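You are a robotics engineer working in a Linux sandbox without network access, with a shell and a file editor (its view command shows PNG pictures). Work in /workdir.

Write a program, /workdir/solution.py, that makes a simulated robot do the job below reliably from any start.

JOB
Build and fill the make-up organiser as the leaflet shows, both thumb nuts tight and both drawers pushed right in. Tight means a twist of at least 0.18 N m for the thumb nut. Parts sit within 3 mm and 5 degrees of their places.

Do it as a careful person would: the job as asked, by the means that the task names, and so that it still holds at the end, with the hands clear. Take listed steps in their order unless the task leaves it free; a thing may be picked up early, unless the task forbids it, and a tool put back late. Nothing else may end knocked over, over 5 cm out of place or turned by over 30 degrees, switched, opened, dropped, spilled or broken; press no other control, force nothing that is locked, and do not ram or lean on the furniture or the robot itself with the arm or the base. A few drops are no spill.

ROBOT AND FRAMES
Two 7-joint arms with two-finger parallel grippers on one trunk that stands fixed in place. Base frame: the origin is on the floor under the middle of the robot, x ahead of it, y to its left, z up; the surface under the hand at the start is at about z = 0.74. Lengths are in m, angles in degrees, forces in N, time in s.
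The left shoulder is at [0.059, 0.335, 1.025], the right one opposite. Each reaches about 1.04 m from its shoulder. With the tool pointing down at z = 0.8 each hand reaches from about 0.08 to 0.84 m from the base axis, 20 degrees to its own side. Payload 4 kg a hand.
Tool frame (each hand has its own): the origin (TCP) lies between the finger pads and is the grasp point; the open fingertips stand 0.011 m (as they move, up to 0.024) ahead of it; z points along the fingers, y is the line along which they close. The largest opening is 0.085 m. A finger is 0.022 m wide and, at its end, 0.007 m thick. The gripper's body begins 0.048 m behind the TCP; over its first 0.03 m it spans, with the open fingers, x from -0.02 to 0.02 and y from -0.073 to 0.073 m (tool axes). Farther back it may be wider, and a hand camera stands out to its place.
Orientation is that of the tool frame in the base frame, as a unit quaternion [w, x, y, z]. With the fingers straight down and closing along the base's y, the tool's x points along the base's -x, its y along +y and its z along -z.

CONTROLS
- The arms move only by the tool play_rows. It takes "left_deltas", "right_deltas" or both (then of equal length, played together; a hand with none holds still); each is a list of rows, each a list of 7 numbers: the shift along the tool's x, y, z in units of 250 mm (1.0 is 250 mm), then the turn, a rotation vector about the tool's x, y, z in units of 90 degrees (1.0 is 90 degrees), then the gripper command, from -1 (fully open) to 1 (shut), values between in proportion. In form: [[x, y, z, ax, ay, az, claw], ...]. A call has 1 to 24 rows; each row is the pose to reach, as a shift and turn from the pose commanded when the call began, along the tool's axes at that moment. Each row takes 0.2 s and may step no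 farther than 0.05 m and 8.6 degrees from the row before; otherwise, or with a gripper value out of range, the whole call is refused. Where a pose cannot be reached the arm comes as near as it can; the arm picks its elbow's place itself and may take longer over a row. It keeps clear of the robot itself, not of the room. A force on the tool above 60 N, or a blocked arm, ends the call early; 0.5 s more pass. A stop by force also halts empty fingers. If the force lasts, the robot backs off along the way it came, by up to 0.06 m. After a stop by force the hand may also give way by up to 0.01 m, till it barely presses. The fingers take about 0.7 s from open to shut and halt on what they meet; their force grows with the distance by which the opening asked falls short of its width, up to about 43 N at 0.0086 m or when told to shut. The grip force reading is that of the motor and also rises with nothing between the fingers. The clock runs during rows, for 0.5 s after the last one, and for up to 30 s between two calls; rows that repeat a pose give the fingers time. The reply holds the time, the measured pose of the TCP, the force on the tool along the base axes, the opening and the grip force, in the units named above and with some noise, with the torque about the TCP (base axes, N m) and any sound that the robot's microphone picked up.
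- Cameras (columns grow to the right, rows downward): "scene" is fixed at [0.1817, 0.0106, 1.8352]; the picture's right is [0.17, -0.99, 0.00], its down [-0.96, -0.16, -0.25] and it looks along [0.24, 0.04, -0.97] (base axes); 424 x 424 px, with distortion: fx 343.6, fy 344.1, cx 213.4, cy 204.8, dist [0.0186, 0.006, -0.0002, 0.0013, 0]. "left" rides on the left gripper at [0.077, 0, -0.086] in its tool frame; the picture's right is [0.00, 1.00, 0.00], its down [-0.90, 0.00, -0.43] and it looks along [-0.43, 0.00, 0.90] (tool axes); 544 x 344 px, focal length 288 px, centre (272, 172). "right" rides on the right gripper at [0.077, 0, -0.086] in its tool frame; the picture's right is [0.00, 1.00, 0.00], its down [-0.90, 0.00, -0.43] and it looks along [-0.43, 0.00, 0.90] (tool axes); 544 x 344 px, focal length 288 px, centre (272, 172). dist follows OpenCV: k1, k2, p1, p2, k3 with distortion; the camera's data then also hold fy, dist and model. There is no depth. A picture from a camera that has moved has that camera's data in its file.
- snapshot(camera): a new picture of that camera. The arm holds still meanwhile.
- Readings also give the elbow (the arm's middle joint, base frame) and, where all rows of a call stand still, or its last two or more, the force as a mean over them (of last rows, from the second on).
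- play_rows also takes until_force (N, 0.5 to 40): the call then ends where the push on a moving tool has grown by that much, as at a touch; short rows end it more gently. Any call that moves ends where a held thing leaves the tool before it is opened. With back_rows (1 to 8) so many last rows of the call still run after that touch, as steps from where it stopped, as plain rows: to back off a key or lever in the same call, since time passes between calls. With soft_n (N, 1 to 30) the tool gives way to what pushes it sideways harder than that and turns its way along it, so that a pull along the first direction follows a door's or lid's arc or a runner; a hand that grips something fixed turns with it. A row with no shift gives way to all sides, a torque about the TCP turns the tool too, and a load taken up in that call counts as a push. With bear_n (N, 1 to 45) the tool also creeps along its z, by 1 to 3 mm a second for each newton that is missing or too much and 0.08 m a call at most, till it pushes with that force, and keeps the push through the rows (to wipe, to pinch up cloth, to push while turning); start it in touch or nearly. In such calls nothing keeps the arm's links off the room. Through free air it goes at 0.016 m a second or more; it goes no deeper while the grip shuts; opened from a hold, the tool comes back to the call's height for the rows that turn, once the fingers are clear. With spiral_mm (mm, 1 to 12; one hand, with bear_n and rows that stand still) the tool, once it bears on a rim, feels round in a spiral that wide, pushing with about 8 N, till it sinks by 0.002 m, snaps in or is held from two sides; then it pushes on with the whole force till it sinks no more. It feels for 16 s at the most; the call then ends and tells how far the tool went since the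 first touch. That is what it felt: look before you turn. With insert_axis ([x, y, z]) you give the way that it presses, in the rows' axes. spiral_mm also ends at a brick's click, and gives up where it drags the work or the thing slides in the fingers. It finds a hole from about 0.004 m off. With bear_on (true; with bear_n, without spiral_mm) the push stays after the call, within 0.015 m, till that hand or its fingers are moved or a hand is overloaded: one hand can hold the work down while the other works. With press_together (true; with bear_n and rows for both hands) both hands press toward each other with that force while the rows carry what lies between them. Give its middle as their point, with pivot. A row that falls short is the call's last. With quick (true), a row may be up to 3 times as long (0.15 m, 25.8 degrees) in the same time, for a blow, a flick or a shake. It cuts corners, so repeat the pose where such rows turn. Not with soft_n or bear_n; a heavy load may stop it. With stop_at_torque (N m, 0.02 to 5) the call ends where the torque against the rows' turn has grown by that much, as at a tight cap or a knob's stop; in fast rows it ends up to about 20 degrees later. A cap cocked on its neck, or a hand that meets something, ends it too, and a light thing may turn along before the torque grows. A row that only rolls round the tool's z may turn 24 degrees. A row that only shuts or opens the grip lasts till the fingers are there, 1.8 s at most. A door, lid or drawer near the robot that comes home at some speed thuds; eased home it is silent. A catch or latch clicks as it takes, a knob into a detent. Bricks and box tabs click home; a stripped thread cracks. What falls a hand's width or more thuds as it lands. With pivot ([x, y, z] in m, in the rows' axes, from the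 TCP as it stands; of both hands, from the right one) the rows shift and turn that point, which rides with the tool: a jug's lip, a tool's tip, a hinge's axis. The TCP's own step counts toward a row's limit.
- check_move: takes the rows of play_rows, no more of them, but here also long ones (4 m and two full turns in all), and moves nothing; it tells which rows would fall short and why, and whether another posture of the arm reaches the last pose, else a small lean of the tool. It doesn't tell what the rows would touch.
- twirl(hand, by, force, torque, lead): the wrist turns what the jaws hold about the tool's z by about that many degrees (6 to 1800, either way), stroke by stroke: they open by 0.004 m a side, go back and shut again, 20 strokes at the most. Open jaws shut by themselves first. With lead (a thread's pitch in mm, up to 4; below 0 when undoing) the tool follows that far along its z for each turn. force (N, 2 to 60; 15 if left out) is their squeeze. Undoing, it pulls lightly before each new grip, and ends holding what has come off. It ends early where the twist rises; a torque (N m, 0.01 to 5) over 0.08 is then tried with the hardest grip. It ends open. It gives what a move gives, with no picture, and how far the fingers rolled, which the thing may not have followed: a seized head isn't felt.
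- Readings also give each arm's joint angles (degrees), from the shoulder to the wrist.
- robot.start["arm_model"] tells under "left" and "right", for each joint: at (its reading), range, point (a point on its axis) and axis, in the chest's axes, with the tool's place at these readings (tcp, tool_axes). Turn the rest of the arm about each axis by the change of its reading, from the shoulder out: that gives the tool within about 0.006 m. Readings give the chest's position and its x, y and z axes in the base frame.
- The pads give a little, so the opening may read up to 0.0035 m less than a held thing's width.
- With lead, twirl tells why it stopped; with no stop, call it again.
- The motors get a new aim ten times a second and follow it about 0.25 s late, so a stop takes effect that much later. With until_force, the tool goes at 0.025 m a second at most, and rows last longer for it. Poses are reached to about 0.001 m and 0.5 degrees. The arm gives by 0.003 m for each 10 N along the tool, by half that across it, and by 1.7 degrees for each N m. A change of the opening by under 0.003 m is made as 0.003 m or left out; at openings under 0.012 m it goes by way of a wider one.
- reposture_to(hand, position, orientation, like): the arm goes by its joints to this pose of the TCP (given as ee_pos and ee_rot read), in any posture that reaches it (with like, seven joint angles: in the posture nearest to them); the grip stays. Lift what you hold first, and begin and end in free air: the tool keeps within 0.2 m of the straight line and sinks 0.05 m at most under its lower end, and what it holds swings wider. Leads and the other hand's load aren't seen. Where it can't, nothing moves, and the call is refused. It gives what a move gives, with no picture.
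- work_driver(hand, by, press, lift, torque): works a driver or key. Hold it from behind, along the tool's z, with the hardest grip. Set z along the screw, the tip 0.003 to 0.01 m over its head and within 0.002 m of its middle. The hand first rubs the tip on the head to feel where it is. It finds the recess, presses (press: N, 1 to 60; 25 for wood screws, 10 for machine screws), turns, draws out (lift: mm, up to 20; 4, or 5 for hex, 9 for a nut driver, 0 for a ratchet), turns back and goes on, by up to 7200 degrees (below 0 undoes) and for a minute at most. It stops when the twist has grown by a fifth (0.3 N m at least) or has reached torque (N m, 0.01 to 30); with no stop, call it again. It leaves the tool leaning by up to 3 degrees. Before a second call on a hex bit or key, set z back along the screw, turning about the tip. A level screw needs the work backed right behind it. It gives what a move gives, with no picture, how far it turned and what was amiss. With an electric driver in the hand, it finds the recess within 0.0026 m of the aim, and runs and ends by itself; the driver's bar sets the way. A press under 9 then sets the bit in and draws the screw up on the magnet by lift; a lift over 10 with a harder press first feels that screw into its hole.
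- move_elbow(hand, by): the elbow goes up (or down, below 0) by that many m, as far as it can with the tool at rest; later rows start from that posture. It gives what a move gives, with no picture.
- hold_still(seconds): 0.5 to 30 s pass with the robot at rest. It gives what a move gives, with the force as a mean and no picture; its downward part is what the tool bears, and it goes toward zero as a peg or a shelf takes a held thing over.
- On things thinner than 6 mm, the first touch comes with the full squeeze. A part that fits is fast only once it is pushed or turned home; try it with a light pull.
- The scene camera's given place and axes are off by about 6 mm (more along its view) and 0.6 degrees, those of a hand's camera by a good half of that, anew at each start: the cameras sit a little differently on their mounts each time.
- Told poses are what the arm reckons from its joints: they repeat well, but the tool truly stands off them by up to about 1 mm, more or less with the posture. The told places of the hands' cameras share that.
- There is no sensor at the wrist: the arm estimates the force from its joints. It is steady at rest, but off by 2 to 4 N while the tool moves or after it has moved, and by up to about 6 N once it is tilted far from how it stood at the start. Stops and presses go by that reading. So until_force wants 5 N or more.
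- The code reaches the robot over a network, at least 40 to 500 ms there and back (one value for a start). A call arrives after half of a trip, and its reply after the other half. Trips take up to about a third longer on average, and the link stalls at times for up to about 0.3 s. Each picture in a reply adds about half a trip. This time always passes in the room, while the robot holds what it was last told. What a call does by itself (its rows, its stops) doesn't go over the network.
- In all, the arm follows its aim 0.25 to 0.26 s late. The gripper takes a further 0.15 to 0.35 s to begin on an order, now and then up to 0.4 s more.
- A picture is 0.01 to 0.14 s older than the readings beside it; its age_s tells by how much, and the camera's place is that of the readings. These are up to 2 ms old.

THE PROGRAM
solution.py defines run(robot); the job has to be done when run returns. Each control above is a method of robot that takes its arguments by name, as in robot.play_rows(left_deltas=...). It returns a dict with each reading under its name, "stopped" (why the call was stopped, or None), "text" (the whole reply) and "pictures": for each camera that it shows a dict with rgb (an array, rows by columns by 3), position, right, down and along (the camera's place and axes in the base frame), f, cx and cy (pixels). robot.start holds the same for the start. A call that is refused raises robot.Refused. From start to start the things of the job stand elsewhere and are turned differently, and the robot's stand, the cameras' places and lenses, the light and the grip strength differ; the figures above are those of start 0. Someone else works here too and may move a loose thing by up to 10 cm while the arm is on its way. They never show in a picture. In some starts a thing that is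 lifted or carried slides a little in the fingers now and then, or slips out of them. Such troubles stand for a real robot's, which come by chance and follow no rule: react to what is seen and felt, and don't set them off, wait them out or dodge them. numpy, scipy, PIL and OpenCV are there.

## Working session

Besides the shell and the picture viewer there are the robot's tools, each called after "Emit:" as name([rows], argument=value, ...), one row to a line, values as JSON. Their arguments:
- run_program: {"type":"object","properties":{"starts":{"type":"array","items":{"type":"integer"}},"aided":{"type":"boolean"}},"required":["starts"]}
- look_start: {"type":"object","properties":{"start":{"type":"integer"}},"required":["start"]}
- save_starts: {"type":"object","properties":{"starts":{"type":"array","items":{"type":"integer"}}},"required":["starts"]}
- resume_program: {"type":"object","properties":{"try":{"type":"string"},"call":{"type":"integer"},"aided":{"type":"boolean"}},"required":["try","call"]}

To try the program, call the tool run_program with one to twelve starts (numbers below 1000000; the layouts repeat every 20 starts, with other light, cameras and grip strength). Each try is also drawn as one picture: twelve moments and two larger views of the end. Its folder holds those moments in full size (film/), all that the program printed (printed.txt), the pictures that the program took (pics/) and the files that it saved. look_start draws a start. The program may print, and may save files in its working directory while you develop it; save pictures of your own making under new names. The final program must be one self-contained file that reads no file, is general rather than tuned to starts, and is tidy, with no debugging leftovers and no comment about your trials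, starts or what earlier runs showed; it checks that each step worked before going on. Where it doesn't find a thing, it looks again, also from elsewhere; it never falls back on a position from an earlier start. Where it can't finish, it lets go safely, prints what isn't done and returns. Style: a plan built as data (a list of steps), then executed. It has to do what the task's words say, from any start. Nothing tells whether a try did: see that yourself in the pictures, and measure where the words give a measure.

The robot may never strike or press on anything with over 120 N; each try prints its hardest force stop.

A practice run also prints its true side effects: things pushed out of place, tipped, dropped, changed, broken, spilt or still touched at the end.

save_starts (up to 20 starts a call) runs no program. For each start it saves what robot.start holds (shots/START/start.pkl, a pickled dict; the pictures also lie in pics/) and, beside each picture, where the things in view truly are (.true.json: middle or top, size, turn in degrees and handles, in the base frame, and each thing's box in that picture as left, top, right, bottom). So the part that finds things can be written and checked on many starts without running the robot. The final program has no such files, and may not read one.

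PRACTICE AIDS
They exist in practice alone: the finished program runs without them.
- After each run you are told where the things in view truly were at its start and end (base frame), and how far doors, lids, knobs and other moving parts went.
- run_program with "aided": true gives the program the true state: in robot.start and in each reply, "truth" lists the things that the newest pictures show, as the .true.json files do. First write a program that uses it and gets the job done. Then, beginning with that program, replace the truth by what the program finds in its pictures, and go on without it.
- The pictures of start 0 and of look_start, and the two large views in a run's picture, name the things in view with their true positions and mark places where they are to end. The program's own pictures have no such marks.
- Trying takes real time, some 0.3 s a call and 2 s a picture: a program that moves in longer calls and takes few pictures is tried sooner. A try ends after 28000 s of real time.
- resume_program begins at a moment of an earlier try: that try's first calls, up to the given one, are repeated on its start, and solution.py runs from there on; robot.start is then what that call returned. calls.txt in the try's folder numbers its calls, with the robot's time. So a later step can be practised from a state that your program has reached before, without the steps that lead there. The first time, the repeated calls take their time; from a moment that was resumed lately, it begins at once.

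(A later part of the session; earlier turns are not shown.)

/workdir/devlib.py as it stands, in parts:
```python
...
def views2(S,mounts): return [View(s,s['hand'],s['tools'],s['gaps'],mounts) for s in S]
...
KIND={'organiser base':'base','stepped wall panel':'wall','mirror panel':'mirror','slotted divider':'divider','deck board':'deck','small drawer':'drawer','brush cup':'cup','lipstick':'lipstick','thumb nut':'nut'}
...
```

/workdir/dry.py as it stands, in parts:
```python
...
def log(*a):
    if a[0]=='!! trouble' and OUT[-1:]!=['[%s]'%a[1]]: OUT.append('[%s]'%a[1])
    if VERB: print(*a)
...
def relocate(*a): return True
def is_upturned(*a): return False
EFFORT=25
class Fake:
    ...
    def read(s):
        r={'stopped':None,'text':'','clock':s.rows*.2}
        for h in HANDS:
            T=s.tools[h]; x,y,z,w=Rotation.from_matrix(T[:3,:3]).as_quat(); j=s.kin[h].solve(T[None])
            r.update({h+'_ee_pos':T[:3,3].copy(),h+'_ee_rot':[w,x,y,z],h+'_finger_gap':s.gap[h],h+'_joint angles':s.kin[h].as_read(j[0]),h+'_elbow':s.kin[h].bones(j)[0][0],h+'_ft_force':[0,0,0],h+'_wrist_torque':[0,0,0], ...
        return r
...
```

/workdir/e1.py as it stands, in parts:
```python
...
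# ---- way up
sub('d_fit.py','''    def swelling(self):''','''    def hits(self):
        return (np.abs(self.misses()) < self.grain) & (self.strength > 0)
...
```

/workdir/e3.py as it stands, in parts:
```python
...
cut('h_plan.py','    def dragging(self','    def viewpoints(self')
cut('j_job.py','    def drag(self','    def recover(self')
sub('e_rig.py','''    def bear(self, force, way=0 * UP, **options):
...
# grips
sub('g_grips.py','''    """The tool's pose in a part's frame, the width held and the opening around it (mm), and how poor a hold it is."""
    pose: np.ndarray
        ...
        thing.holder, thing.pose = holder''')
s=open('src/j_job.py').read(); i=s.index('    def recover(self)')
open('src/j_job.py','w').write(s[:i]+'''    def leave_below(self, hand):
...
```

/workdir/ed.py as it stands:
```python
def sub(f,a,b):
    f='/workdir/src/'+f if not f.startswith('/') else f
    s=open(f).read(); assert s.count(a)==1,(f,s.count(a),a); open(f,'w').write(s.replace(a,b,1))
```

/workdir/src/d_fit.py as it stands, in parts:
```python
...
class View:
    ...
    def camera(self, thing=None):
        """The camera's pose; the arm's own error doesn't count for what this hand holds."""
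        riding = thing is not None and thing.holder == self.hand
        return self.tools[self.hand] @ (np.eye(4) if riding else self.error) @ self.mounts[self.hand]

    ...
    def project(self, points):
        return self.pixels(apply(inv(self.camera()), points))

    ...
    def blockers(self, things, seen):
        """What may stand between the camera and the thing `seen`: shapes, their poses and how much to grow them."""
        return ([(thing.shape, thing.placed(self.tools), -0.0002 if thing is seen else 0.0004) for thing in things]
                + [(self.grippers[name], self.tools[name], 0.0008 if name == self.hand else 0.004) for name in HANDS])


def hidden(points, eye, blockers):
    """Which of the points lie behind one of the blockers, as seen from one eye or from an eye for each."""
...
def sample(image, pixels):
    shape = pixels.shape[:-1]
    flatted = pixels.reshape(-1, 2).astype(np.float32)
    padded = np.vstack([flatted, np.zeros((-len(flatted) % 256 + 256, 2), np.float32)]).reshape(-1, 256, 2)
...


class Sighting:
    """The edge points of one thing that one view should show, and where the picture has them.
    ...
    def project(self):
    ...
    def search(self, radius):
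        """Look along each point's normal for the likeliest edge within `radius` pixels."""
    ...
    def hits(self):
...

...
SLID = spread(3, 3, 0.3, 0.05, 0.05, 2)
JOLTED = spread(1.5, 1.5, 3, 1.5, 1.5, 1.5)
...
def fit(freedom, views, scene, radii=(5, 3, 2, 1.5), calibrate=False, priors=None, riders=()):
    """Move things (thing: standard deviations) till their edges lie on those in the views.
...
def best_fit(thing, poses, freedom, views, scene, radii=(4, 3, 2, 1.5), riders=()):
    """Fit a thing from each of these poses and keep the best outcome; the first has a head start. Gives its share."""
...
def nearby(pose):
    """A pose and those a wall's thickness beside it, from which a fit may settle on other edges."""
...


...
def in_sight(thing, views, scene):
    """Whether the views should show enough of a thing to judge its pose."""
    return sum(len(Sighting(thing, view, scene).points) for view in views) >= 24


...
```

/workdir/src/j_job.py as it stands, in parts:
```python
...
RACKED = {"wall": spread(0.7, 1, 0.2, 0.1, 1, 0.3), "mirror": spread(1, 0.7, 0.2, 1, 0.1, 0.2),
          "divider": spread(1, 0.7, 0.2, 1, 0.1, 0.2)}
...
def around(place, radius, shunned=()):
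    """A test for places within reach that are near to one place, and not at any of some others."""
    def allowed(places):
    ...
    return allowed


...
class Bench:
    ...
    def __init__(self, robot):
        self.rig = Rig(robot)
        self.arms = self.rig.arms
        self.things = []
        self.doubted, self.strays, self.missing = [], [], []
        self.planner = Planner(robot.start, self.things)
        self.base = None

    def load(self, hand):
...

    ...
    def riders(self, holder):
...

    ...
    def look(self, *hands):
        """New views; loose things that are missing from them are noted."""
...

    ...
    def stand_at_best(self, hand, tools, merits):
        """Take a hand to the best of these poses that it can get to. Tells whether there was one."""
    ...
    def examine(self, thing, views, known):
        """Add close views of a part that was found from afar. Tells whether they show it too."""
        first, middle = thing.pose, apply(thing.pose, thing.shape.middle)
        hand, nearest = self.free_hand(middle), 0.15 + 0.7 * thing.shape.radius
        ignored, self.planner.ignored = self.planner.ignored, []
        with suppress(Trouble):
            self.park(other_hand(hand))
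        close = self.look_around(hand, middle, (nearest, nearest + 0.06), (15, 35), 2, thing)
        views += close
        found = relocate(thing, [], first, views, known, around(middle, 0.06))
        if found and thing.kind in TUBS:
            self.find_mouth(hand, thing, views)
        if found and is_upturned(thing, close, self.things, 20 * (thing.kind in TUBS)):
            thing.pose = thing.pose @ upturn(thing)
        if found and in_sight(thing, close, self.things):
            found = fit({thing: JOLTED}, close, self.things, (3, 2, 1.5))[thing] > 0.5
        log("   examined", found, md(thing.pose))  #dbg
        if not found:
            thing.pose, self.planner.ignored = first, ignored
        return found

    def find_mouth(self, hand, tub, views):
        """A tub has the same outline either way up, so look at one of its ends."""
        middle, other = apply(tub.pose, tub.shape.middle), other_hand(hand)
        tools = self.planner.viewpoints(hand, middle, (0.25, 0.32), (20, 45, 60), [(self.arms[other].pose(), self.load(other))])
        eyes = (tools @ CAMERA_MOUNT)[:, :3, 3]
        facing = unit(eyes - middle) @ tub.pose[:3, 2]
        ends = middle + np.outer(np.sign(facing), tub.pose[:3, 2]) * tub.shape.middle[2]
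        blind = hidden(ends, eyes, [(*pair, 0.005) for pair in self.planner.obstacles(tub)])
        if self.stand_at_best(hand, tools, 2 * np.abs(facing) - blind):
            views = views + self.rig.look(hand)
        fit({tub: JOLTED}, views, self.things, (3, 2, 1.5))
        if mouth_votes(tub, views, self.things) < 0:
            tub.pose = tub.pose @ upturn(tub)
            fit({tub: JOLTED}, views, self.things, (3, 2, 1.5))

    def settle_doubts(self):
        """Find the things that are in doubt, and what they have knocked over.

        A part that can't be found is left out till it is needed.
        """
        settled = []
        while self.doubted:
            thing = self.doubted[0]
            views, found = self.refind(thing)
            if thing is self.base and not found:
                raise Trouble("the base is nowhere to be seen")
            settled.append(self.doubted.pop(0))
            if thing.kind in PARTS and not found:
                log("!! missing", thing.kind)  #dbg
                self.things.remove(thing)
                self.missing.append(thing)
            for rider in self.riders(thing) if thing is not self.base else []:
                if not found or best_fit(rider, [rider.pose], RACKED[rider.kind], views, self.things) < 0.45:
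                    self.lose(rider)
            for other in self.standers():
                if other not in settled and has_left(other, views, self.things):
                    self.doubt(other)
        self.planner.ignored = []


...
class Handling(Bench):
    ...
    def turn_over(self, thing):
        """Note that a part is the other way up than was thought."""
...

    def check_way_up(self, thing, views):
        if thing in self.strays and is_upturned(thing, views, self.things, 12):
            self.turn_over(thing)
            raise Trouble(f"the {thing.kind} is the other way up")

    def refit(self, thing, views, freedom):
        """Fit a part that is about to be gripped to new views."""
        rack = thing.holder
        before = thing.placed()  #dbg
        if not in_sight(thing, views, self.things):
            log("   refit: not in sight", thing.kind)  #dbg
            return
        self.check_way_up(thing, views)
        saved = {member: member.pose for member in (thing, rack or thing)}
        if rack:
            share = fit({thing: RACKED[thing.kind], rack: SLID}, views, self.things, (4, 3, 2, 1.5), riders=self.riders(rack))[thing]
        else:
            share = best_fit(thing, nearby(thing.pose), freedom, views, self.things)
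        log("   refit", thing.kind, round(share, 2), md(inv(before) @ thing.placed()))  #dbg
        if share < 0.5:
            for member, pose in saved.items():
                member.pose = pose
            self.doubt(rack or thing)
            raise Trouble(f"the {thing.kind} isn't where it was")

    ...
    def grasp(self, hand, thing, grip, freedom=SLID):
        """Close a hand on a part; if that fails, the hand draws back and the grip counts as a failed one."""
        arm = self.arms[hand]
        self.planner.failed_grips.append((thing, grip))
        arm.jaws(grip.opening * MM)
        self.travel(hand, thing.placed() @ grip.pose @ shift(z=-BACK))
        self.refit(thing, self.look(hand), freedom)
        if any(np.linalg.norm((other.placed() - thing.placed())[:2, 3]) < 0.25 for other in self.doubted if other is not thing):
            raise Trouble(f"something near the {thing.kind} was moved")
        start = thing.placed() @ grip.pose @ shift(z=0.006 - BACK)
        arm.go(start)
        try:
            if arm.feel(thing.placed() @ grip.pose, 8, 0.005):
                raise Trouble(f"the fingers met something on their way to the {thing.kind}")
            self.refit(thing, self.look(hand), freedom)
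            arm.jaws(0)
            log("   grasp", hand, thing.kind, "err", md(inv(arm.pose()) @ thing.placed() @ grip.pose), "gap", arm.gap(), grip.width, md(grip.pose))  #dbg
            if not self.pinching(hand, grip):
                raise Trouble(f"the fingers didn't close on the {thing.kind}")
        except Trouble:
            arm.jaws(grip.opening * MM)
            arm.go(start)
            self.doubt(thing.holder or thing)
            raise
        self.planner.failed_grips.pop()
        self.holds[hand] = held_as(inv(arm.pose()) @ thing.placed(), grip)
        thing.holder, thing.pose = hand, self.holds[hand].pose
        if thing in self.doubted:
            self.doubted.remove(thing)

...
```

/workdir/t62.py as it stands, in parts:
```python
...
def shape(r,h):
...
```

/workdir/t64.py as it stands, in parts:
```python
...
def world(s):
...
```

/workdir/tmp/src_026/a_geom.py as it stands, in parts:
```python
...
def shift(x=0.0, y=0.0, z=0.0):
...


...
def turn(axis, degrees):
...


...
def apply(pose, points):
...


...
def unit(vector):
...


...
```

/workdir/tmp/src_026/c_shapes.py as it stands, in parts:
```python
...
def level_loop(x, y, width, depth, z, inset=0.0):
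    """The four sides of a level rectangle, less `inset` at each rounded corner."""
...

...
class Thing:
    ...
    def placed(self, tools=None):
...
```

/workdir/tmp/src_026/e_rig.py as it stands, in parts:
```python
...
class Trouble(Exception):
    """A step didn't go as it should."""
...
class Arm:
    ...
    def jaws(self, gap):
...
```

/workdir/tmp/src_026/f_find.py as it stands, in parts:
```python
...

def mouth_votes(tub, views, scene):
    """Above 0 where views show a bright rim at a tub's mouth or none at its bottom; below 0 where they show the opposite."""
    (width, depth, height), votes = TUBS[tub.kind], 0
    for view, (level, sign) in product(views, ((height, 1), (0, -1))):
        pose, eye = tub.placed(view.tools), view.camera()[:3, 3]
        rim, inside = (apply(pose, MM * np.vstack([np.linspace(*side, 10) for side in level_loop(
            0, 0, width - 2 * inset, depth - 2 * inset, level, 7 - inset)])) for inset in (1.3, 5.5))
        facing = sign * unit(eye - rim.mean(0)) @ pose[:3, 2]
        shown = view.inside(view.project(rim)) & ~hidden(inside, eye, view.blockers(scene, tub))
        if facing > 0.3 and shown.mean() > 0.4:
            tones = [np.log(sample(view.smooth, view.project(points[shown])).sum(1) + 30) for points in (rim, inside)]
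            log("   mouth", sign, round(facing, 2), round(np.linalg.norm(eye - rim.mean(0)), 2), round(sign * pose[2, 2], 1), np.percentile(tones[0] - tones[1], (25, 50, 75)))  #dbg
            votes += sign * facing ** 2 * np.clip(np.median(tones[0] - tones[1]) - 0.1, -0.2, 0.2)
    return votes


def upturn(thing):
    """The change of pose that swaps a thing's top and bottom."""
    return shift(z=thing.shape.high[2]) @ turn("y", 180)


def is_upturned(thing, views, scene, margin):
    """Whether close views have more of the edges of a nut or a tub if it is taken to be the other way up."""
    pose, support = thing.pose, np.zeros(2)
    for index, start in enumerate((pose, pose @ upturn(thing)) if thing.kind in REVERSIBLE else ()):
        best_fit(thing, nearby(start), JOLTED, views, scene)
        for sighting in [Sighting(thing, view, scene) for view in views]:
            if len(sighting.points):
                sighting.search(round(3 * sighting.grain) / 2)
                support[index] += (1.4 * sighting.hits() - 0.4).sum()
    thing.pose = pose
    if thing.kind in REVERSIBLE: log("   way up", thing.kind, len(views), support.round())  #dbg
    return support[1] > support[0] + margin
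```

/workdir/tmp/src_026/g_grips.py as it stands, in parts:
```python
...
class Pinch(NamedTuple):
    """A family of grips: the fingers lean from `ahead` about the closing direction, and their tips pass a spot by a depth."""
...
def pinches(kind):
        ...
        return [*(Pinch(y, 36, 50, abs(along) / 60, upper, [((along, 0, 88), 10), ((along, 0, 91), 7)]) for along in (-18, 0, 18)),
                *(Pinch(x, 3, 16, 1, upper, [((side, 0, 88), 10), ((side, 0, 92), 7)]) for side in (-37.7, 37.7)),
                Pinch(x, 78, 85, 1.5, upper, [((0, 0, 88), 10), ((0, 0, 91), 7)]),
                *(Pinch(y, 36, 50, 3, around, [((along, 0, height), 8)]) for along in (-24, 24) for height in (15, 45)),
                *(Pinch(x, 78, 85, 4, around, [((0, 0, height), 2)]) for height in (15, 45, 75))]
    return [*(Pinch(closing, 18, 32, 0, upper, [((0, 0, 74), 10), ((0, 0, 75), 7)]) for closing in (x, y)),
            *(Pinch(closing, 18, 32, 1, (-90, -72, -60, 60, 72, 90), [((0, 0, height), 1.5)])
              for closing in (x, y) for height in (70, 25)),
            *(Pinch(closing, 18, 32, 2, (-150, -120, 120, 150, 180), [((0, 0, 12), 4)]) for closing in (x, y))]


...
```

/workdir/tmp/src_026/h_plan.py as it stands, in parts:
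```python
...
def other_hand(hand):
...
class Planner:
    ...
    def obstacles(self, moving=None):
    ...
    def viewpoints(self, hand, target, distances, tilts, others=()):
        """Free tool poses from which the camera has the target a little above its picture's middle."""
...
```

View /workdir/tmp/m.png

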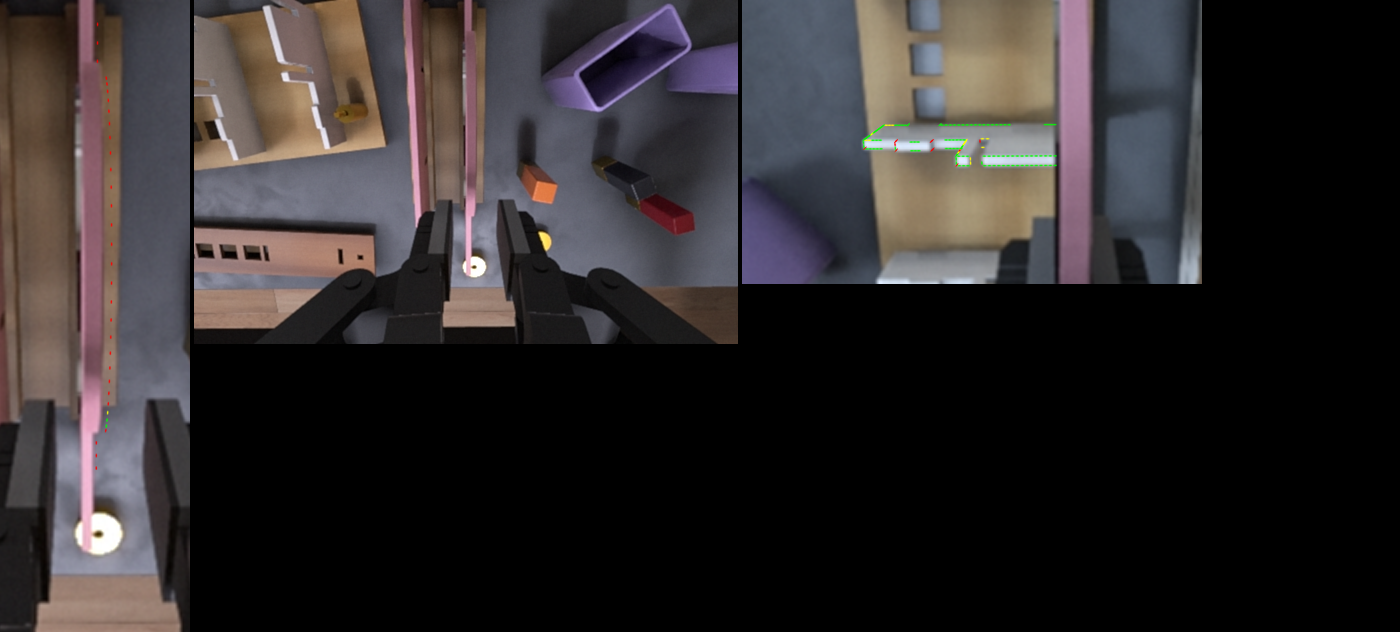

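```bash
cd /workdir; python - <<'EOF'
from ed import sub
sub('d_fit.py','''    """Whether the views should show enough of a thing to judge its pose."""
    return sum(len(Sighting(thing, view, scene).points) for view in views) >= 24
''','''    """Whether the views should show enough of a thing, or of what it carries, to judge its pose."""
    family = [thing] + [other for other in scene if other.holder is thing]
    return sum(len(Sighting(member, view, scene).points) for member, view in product(family, views)) >= 24
''')
s=open('src/f_find.py').read(); a=s.index('def is_upturned(')
s=s[:a]+'''def way_up_votes(thing, views, scene):
    """Above 0 where close views show a nut or a tub the way up that it is taken to be; below -1 where they clearly don't."""
    pose, edges, mouth = thing.pose, 0, 0
    for sign, start in ((1, pose), (-1, pose @ upturn(thing))):
        best_fit(thing, nearby(start), JOLTED, views, scene)
        for sighting in [Sighting(thing, view, scene) for view in views]:
            if len(sighting.points):
                sighting.search(round(3 * sighting.grain) / 2)
                edges += sign * (1.4 * sighting.hits() - 0.4).sum()
        mouth += sign * mouth_votes(thing, views, scene) if thing.kind in TUBS else 0
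    thing.pose = pose
    log("   way up", thing.kind, len(views), round(edges), round(mouth, 1))  #dbg
    return np.clip(edges / 30, -1, 1) + mouth if thing.kind in TUBS else edges / 12
'''
s=s.replace('''            log("   mouth", sign, round(facing, 2), round(np.linalg.norm(eye - rim.mean(0)), 2), round(sign * pose[2, 2], 1), np.percentile(tones[0] - tones[1], (25, 50, 75)))  #dbg
            votes += sign * facing ** 2 * np.clip(np.median(tones[0] - tones[1]) - 0.1, -0.2, 0.2)''','''            votes += sign * facing ** 2 * np.clip(5 * np.median(tones[0] - tones[1]) - 0.8, -1, 1)''')
open('src/f_find.py','w').write(s)
sub('j_job.py','''        views += close
        found = relocate(thing, [], first, views, known, around(middle, 0.06))
        if found and thing.kind in TUBS:
            self.find_mouth(hand, thing, views)
        if found and is_upturned(thing, close, self.things, 20 * (thing.kind in TUBS)):
            thing.pose = thing.pose @ upturn(thing)
''','''        views += close
        found = relocate(thing, [], first, views, known, around(middle, 0.06))
        if found and thing.kind in TUBS:
            close += self.look_at_end(hand, thing)
        if found and thing.kind in REVERSIBLE and close:
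            votes = way_up_votes(thing, close, self.things)
            thing.pose, self.sureness[thing] = thing.pose @ upturn(thing) if votes < 0 else thing.pose, abs(votes)
''')
s=open('src/j_job.py').read(); a=s.index('    def find_mouth('); b=s.index('    def settle_doubts(')
s=s[:a]+'''    def look_at_end(self, hand, tub):
        """A view of a tub's mouth or bottom, since its outline is the same either way up."""
        middle, other = apply(tub.pose, tub.shape.middle), other_hand(hand)
        tools = self.planner.viewpoints(hand, middle, (0.25, 0.32), (20, 45, 60), [(self.arms[other].pose(), self.load(other))])
        eyes = (tools @ CAMERA_MOUNT)[:, :3, 3]
        facing = unit(eyes - middle) @ tub.pose[:3, 2]
        ends = middle + np.outer(np.sign(facing), tub.pose[:3, 2]) * tub.shape.middle[2]
        blind = hidden(ends, eyes, [(*pair, 0.005) for pair in self.planner.obstacles(tub)])
        return self.rig.look(hand) if self.stand_at_best(hand, tools, 2 * np.abs(facing) - blind) else []

'''+s[b:]
open('src/j_job.py','w').write(s)
sub('j_job.py','''        self.doubted, self.strays, self.missing = [], [], []
''','''        self.doubted, self.strays, self.missing = [], [], []
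        self.sureness = {}
''')
sub('j_job.py','''        if thing in self.strays and is_upturned(thing, views, self.things, 12):
            self.turn_over(thing)
            raise Trouble(f"the {thing.kind} is the other way up")
''','''        """Add what views tell to how sure it is which way up a part is that had to be looked for."""
        if thing in self.sureness:
            earlier = min(self.sureness[thing], 8 if thing.kind in TUBS else 0)
            self.sureness[thing] = earlier + way_up_votes(thing, views, self.things)
            if self.sureness[thing] < -1:
                self.sureness[thing] *= -1
                self.turn_over(thing)
                raise Trouble(f"the {thing.kind} is the other way up")
''')
sub('j_job.py','''        if rack:
            share = fit({thing: RACKED[thing.kind], rack: SLID}, views, self.things, (4, 3, 2, 1.5), riders=self.riders(rack))[thing]
        else:
            share = best_fit(thing, nearby(thing.pose), freedom, views, self.things)
''','''        if rack:
            freedom = RACKED[thing.kind]
            share = fit({thing: freedom, rack: SLID}, views, self.things, (4, 3, 2, 1.5), riders=self.riders(rack))[thing]
        if not rack or share < 0.5:
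            share = best_fit(thing, nearby(thing.pose), freedom, views, self.things)
''')
sub('j_job.py','''            arm.jaws(0)
            log("   grasp", hand''','''            arm.jaws((grip.width - 7) * MM)
            log("   grasp", hand''')
sub('j_job.py','''                raise Trouble(f"the fingers didn't close on the {thing.kind}")
''','''                raise Trouble(f"the fingers didn't close on the {thing.kind}")
            arm.jaws(0)
''')
sub('g_grips.py','''((0, 0, 12), 4)]) for closing in (x, y))]''','''((0, 0, 12), 4)]) for closing in (x, y)),
            *(Pinch(z, 82, 85, 6, range(-180, 180, 15), [((0, 0, 41), 3)], x) for _ in (0,))]''')
sub('g_grips.py','''            *(Pinch(z, 82, 85, 6, range(-180, 180, 15), [((0, 0, 41), 3)], x) for _ in (0,))]''','''            Pinch(z, 82, 85, 6, range(-180, 180, 15), [((0, 0, 41), 3)], x)]''')
EOF
sed -i 's/^def is_upturned(\*a): return False/def way_up_votes(*a): return 1/' dry.py
cat > t72.py <<'EOF'
"""replay the way-up votes of a run: RUN KIND FROM TO"""
from t64 import *
import devlib; devlib.log=lambda *a: None; devlib.md=mmdeg
for a in sys.argv[1:]:
    run,kind,c0,c1=a.split(':'); S=load(run); L=open(f'runs/{run}/log.txt').read().split('\n'); out=[]; sign=1
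    for l in L:
        if not l or not l[0].isdigit() or not int(c0)<=int(l.split('|')[0])<=int(c1): continue
        c=int(l.split('|')[0])
        if 'other way up' in l and 'trouble' in l: sign=-sign; out.append('F')
        if 'way up '+kind in l:
            n=int(l.split(kind)[1].split()[0]); i=max(i for i,s in enumerate(S) if s['call']<=c); ex=any(x.startswith(f'{c}|') and 'examined' in x for x in L)
            Ss=S[i-(3 if ex else n)+1:i+1]; th=world(S[i+1] if ex else Ss[0]); V=views2(Ss,Ss[0]['mounts']); v=V[-1]
            t=min((t for t in th if t.kind==kind and t.holder is not th[0]),key=lambda t:min(np.linalg.norm(t.placed(v.tools)[:3,3]-v.tools[h][:3,3])+(t.holder!=h)*.05 for h in HANDS if h==v.hand or t.holder==h))
            out.append('%s%.1f'%('X' if ex else '',sign*way_up_votes(t,V,th)))
    print(a,' '.join(out),flush=True)
EOF
export OMP_NUM_THREADS=1; (python t72.py 028_start0:cup:620:690 028_start15:drawer:679:780 028_start15:cup:904:1000 > tmp/a.txt 2>&1 &); python t72.py 028_start16:cup:667:760 028_start17:cup:736:815 028_start3:drawer:479:700 028_start13:drawer:743:880; cat tmp/a.txt
```

```text
028_start16:cup:667:760 X-0.8 0.6 0.1 -0.5 0.7 -0.8 -0.8 F 0.9 F 0.7 -1.2 -0.2 -0.3 -0.7 -0.9
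028_start17:cup:736:815 X5.5 2.5 1.7 1.8 1.1 1.7 2.3 0.9 F 1.6 F 1.9 2.2
028_start3:drawer:479:700 X5.2 2.2 2.1 2.2 1.8 2.4 0.7 1.1 1.7 0.9 F -1.1 0.7 0.1 1.0 1.2 2.0 F -0.3 0.5 F 2.4 F 2.4 1.2 F 2.9 F -0.1 0.2 0.1 X4.2 2.7 1.7 0.9 2.6 2.2 3.3 2.9 3.3
028_start13:drawer:743:880 X5.2 1.9 2.0 1.1 0.3 1.7 1.3 1.3 2.9 3.0 3.2 1.1 1.0
028_start0:cup:620:690 X5.5 2.6 2.2 2.2 0.3 F 1.8 F 1.2 2.0
028_start15:drawer:679:780 X5.8 2.6 0.9 0.7 1.1 1.3 -1.1 F 0.9 F 1.3 1.3 1.4 1.4 1.4 1.4 0.3
028_start15:cup:904:1000 X-1.6 -1.5 F -1.3 -1.9 -1.8 -1.9 -2.5 -2.0 -2.2 -2.1 -2.2
```

```bash
cd /workdir; python mv2.py 028_start16:693:cup:2:30 028_start16:699:cup:1:30 028_start16:737:cup:1:20 028_start16:747:cup:1:10 028_start16:757:raw 028_start16:757b:raw; sed -n '/^72[0-9]|/,/^76[0-9]|/p' runs/028_start16/log.txt | sed -e 's/  */ /g' | cut -c1-130 | head -30
```

```text
720| way up cup 1 [41. 55.]
721| doubt cup purple
721| !! trouble the cup is the other way up
721| == checkpoint trouble clock 1740.4 real 1315
728| way up cup 1 [ 2. 44.]
728| !! trouble the cup is the other way up
728| == checkpoint trouble clock 1759.0 real 1328
733| way up cup 1 [59. 20.]
733| measure cup 1 0.84 held [ 1.57 -0.32 0.51 0. -2.49 0.07] 0.0784
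737| way up cup 1 [70. 56.]
737| refit cup 0.62 [-0.18 2.53 1.6 1.56 -0.87 0.44]
741| way up cup 1 [56. 44.]
741| refit cup 0.66 [ 0.95 0.45 -3.68 0.17 1.33 1.29]
742| grasp left cup err [-3.5 0.07 3.69 -0.25 1.26 -1.19] gap 0.0364 36 [ 0. 0. 106.96 0. 180. 0. ]
747| way up cup 1 [54. 55.]
747| no slide 0.69 0.65 [ 3.83 0.53 -3.29 -0.11 -1.74 0.07]
747| measure cup 1 0.69 held [-3.44 -0.48 4.6 0.18 1.38 -0.11] 0.0364
747| == checkpoint held cup 1 clock 1799.8 real 1356
753| base 0.96 [ 0.14 0.98 0.49 -0.13 -0.11 0.17]
753| way up cup 2 [101. 86.]
753| no slide 0.76 0.67 [-0.79 0.16 1.7 -0.36 0.2 0.12]
753| measure cup 2 0.76 held [-3.34 -0.36 4.63 0.03 1.26 -0.05] 0.0364
754| advance [ 0. 0. 81.] [-0.14 -0.56 81.14 0.04 -0.04 0.2 ] [0.5, 1.4, 0.1]
757| base 0.96 [-0.18 -0.13 -0.01 -0.06 -0.04 -0.11]
757| way up cup 2 [97. 92.]
757| no slide 0.66 0.67 [-0.77 0.42 1.71 -0.32 -1.13 0.15]
757| measure cup 2 0.66 held [-3.34 -0.3 4.63 0.22 1.53 -0.14] 0.0364
759| advance [ 0. 0. -1.] [ 0.39 0.42 -0.53 0.23 -0.16 -0.22] [0.9, 1.3, 2.0]
761| == checkpoint let go cup 1 clock 1840.5 real 1390
```

View /workdir/tmp/m.png

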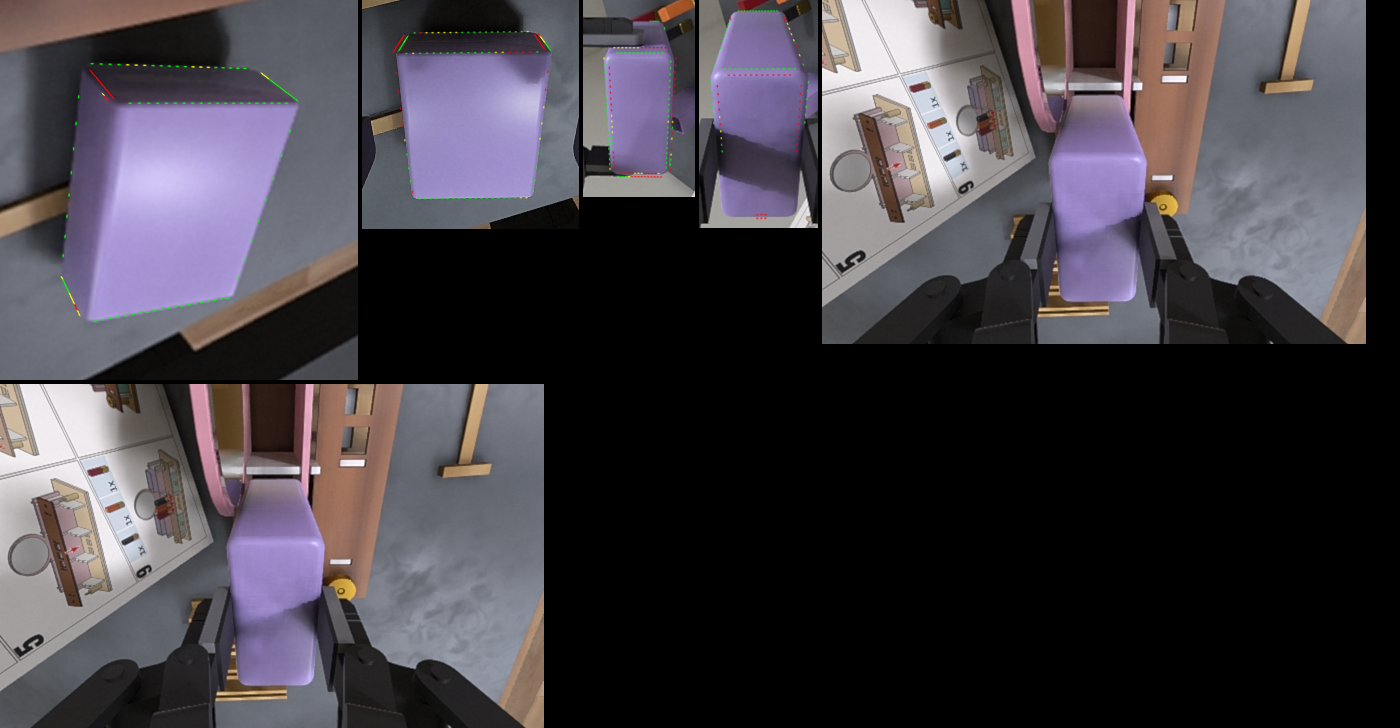

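```bash
cd /workdir; python - <<'EOF'
from ed import sub
sub('f_find.py','np.clip(5 * np.median(tones[0] - tones[1]) - 0.8, -1, 1)','np.clip(8 * np.median(tones[0] - tones[1]) - 1.3, -1, 1)')
sub('f_find.py','np.clip(edges / 30, -1, 1) + mouth','np.clip(edges / 100, -0.4, 0.4) + mouth')
EOF
export OMP_NUM_THREADS=1; (python t72.py 028_start0:cup:620:690 028_start15:drawer:679:780 028_start15:cup:904:1000 026_start64:cup:590:700 > tmp/a.txt 2>&1 &); python t72.py 028_start16:cup:667:760 028_start17:cup:736:815 028_start3:drawer:479:700 028_start13:drawer:743:880; cat tmp/a.txt
cat > t73.py <<'EOF'
from t64 import *
import devlib; devlib.log=lambda *a: None; devlib.md=mmdeg
run,kind,c0,c1=sys.argv[1].split(':'); S=load(run); out=[]
for s in S:
    if int(c0)<=s['call']<=int(c1):
        th=world(s); V=views2([s],s['mounts']); v=V[0]
        t=min((t for t in th if t.kind==kind and t.holder is not th[0]),key=lambda t:np.linalg.norm(t.placed(v.tools)[:3,3]-v.tools[v.hand][:3,3]))
        if in_sight(t,V,th): out.append('%d:%.1f'%(s['call'],way_up_votes(t,V,th)))
print(' '.join(out))
EOF
python t73.py 024_start9:drawer:679:778
```

```text
028_start16:cup:667:760 X-0.3 0.2 0.0 -0.5 -0.0 -1.3 -0.8 F 0.2 F 0.1 -1.5 -0.6 -0.5 -1.3 -1.3
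028_start17:cup:736:815 X4.9 1.9 1.4 1.4 0.4 1.4 1.7 1.2 F 1.3 F 1.4 1.6
028_start3:drawer:479:700 X4.6 2.0 1.9 1.9 1.5 1.8 1.0 1.1 1.4 1.3 F -1.2 1.4 1.0 1.3 1.3 1.5 F -1.1 1.2 F 1.7 F 1.7 1.6 F 2.2 F -0.0 0.1 0.0 X3.9 2.1 1.2 0.7 2.1 1.9 2.8 2.2 2.8
028_start13:drawer:743:880 X4.6 1.9 1.6 1.4 0.9 1.6 1.2 0.5 2.3 2.4 2.6 1.0 0.3
028_start0:cup:620:690 X4.9 2.0 1.6 1.5 0.9 F 1.4 F 1.2 1.5
028_start15:drawer:679:780 X5.2 2.0 0.3 0.2 0.3 0.8 -0.4 F 0.3 F 0.7 0.7 0.8 0.8 0.8 0.8 0.1
028_start15:cup:904:1000 X-0.6 -0.8 F -0.7 -1.3 -1.2 -1.3 -1.9 -1.4 -1.6 -1.5 -1.6
026_start64:cup:590:700 X-0.8 0.3 0.0 0.0 -0.1 -0.2
682:-0.1 686:-0.3 690:-0.2 695:-0.5 703:0.1 706:-1.7 711:0.1 715:-1.7 721:0.1 724:-1.7 729:0.1 733:-1.7 739:0.1 742:-1.6 747:0.1 751:-1.6 757:0.0 760:-1.7 765:-0.0 769:-1.7 775:-0.0 778:-1.8
```

```bash
cd /workdir; sed -n '/^59[0-9]|/,/^69[0-9]|/p' runs/026_start64/log.txt | sed -e 's/  */ /g' | grep -E "mouth|way up|refind|grasp|let go|measure" | cut -c1-110 | head -30; python - <<'EOF'
from devlib import *
S=load('026_start64'); print([s['call'] for s in S if 595<s['call']<680])
EOF
python mv2.py 026_start64:616:raw 026_start64:619:cup:2:30 026_start64:625:cup:1:30 026_start64:738:raw
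```

```text
592| measure cup 1 0.78 held [ 0.03 0.53 -0.26 -0.32 0.1 0.08] 0.0364
594| note play_rows right stopped in row 11 (right hand): the held thing left the tool; the commanded pose is 
594| !! trouble the right arm was stopped: stopped in row 11 (right hand): the held thing left the tool; the c
619| mouth 1 0.57 0.45 -0.0 [-0.23 -0.19 -0.08]
619| mouth 1 0.79 0.21 -0.0 [-0.22 -0.11 0.02]
619| way up cup 2 [119. 151.]
619| refind cup [ 622.77 -201.5 759.25 36.2 -105.71 -105.4 ] moved [ 83.12 127.64 -131.51 89.34 -12.84 -13.32]
624| way up cup 1 [82. 47.]
628| way up cup 1 [57. 57.]
629| grasp right cup err [ 0.52 -0.6 0.5 0.15 -0.02 0.17] gap 0.078 78 [ 0. 5.05 95.24 97.52 97.52 -45.48]
632| way up cup 1 [56. 56.]
632| measure cup 1 0.97 held [ 0.78 0.51 0.93 0.1 -0.13 -0.09] 0.078
640| way up cup 2 [123. 88.]
640| measure cup 2 0.93 held [ 0.11 0.52 2.44 -0.01 0.34 -0.01] 0.078
644| way up cup 2 [121. 89.]
644| measure cup 2 0.95 held [ 0.33 0.55 2.12 -0.03 0.27 -0.05] 0.078
648| == checkpoint let go cup 2 clock 1624.6 real 1143
663| grasp left lipstick err [ 0.82 -0.15 -0.16 -0.07 0.09 -0.03] gap 0.0183 18 [ 0. 0. 88.2 180. -0. 0. ]
666| measure lipstick 1 1.0 held [ 0.93 0.15 0. -0.13 0.01 -0.01] 0.0183
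672| measure lipstick 2 0.84 held [ 0.78 0.4 0.17 -0.1 0.14 -0.06] 0.0183
676| measure lipstick 2 0.87 held [ 0.24 0.35 1.24 0.01 0.2 -0.02] 0.0183
679| == checkpoint let go red lipstick clock 1687.4 real 1175
[600, 604, 608, 611, 615, 619, 624, 628, 632, 639, 640, 643, 644, 650, 651, 658, 662, 666, 671, 672, 675, 676]
```

View /workdir/tmp/m.png

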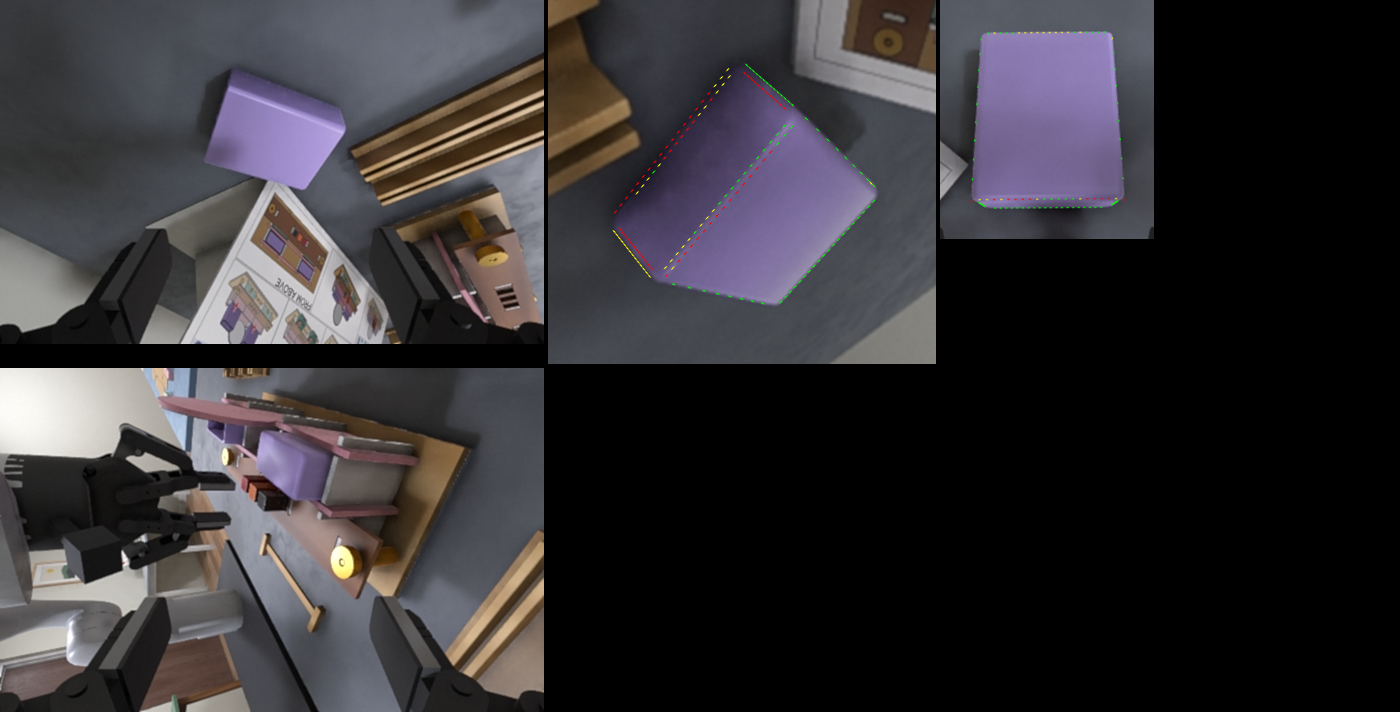

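```bash
cd /workdir; sed -n '1,215p' src/c_shapes.py | grep -n -i -A22 "def mirror\|def panel" | cut -c1-170 | head -60
```

```text
167:def panel_shape(disc):
168-    top, notch = WALL_TOP, WALL_TOP / 2
169-    outline, cuts = [(-142, top), (-142, 0)], [-142]
170-    for x in WALL_X:
171-        outline += [(x - 3, 0), (x - 3, notch), (x + 3, notch), (x + 3, 0)]
172-        cuts += [x - 3, x + 3]
173-    outline += [(142, 0), (142, top)]
174-    cuts += [142]
175-    across = span(0, SHEET)
176-    boxes = [[(-142, 142), across, (notch, top)]] + [[x, across, (0, notch)] for x in zip(cuts[::2], cuts[1::2])]
177-    lines = [(start, end, 0, start[1] + end[1], 0) for start, end in sheet(outline, 1, SHEET)]
178-    if not disc:
179-        return Shape(boxes, lines)
180-    boxes += round_boxes((0, 0, 123), 1, 55, across, range(12, 79, 11))
181-    rims, glass = [((0, y, 123), 1, 55.0, 0, y, 0) for y in across], ((0, -3.8, 126), 1, 49.85, 0, -1, 0)
182-    return Shape(boxes, lines, rims, marks=[glass])
183-
184-
185-def deck_shape():
186-    lines = level_loop(0, 0, 336, 57, SHEET)
187-    for x in WALL_X:
188-        lines += level_loop(x, 0, *SLOT, SHEET)
189-    for x in WELL_X:
```

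```bash
cd /workdir; python - <<'EOF'
from ed import sub
s=open('src/f_find.py').read(); a=s.index('def mouth_votes(')
s=s[:a]+'''def mouth_votes(tub, views, scene):
    """Above 0 where views show a bright rim at a tub's mouth or none at its bottom; below 0 where they show the opposite."""
    (width, depth, height), votes = TUBS[tub.kind], 0
    for view, (level, sign) in product(views, ((height, 1), (0, -1))):
        pose, eye = tub.placed(view.tools), view.camera()[:3, 3]
        rim, inside = (apply(pose, MM * np.vstack([np.linspace(*side, 10) for side in level_loop(
            0, 0, width - 2 * inset, depth - 2 * inset, level, 7 - inset)])) for inset in (1.3, 5.5))
        facing = sign * unit(eye - rim.mean(0)) @ pose[:3, 2]
        shown = view.inside(view.project(rim)) & ~hidden(inside, eye, view.blockers(scene, tub))
        if facing > 0.3 and shown.mean() > 0.4:
            tones = [np.log(sample(view.smooth, view.project(points[shown])).sum(1) + 30) for points in (rim, inside)]
            votes += sign * facing ** 2 * np.clip(8 * np.median(tones[0] - tones[1]) - 1.3, -1, 1)
    return votes


def edge_votes(thing, views, scene):
    """Grows with the number of a thing's edge points that the views show, and falls with those that they lack."""
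    sightings = [sighting for sighting in (Sighting(thing, view, scene) for view in views) if len(sighting.points)]
    for sighting in sightings:
        sighting.search(round(3 * sighting.grain) / 2)
    return sum((1.4 * sighting.hits() - 0.4).sum() for sighting in sightings) / 12


def reversal(thing):
    """The change of pose that leaves a thing's outline as it is, but has it the wrong way round."""
    return turn("z", 180) if thing.kind == "mirror" else shift(z=thing.shape.high[2]) @ turn("y", 180)


def way_round_votes(thing, views, scene):
    """Above 0 where views show a thing the way round that it is taken to be; below -1 where they clearly don't."""
    pose, votes = thing.pose, []
    for start in (pose, pose @ reversal(thing)):
        best_fit(thing, nearby(start), JOLTED, views, scene)
        votes.append((mouth_votes if thing.kind in TUBS else edge_votes)(thing, views, scene))
    thing.pose = pose
    log("   way up", thing.kind, len(views), np.round(votes, 1))  #dbg
    return votes[0] - votes[1]
'''
open('src/f_find.py','w').write(s)
EOF
cat > t74.py <<'EOF'
from t64 import *
import devlib; devlib.log=lambda *a: None; devlib.md=mmdeg
for run in sys.argv[1:]:
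    S=load(run); out=[]
    for s in S:
        th=world(s); m=[t for t in th if t.kind=='mirror']
        if not m or s['call']<76: continue
        t=m[0]; V=views2([s],s['mounts']); v=V[0]; P=t.placed(v.tools); d=v.camera()[:3,3]-apply(P,(0,0,.12)); f=-unit(d)@P[:3,1]
        if t.holder is th[0] and s['call']%3: continue
        if np.linalg.norm(d)<.4 and abs(f)>.3 and v.inside(v.project(apply(P,(0,0,.12))),20) and len(out)<16: out.append('%+.1f:%.1f'%(f,way_round_votes(t,V,th)))
    print(run,' '.join(out),flush=True)
EOF
export OMP_NUM_THREADS=1; (python t74.py 026_start60 026_start61 028_start15 > tmp/a.txt 2>&1 &); python t74.py 026_start63 026_start67 026_start70; sleep 3; cat tmp/a.txt
```

```text
026_start63 -0.5:1.8 -0.5:1.5 -0.5:1.5 -0.5:1.5 +1.0:3.5 +1.0:3.6 +1.0:2.5 +0.9:2.1 +0.9:-0.1 -0.4:1.6 +0.4:0.8 +0.4:-1.3 +0.5:1.6 +0.6:1.3
026_start67 -0.7:2.4 -0.7:2.2 -0.7:3.2 +0.5:2.1 +0.5:1.7 +0.5:2.2 +0.5:2.1 +0.5:2.1 +0.5:-4.2 +0.8:1.2 +0.5:2.1 +0.5:1.5 +0.5:1.6 +0.5:0.9 +0.4:-0.4 +0.4:-0.5
026_start70 -0.6:1.8 -0.6:1.5 -0.6:1.7 -0.6:1.9 +1.0:4.5 +1.0:3.1 +1.0:7.0 +1.0:3.0 +0.9:2.2 +0.7:0.1 +0.5:0.2 +0.5:-0.5 +0.5:1.7 +0.5:0.4 +0.3:1.1 +0.3:2.5
026_start60 +1.0:3.8 +1.0:3.5 +1.0:2.5 +0.9:2.5 +0.9:1.1 +0.8:0.4 +0.5:1.3 +0.5:3.1
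026_start61 -0.7:1.3 -0.7:1.2 -0.7:1.7 -0.7:1.6 -0.7:1.8 -0.7:1.7 -0.7:1.7 +0.7:1.6 +0.7:1.9 +0.7:0.9 +0.7:0.9 +0.5:2.3 +0.5:1.6 +0.5:4.9 +0.5:1.4 +0.5:5.0
028_start15 +0.9:1.4 +0.9:2.1 +0.9:2.0 -0.8:2.1 -0.8:2.4 -0.8:1.9 -0.8:2.1 -0.6:0.3 -0.9:6.2 -0.5:2.1 -1.0:2.2 -1.0:2.3 -1.0:1.5 -1.0:2.0 +0.4:2.4 +0.4:2.3
```

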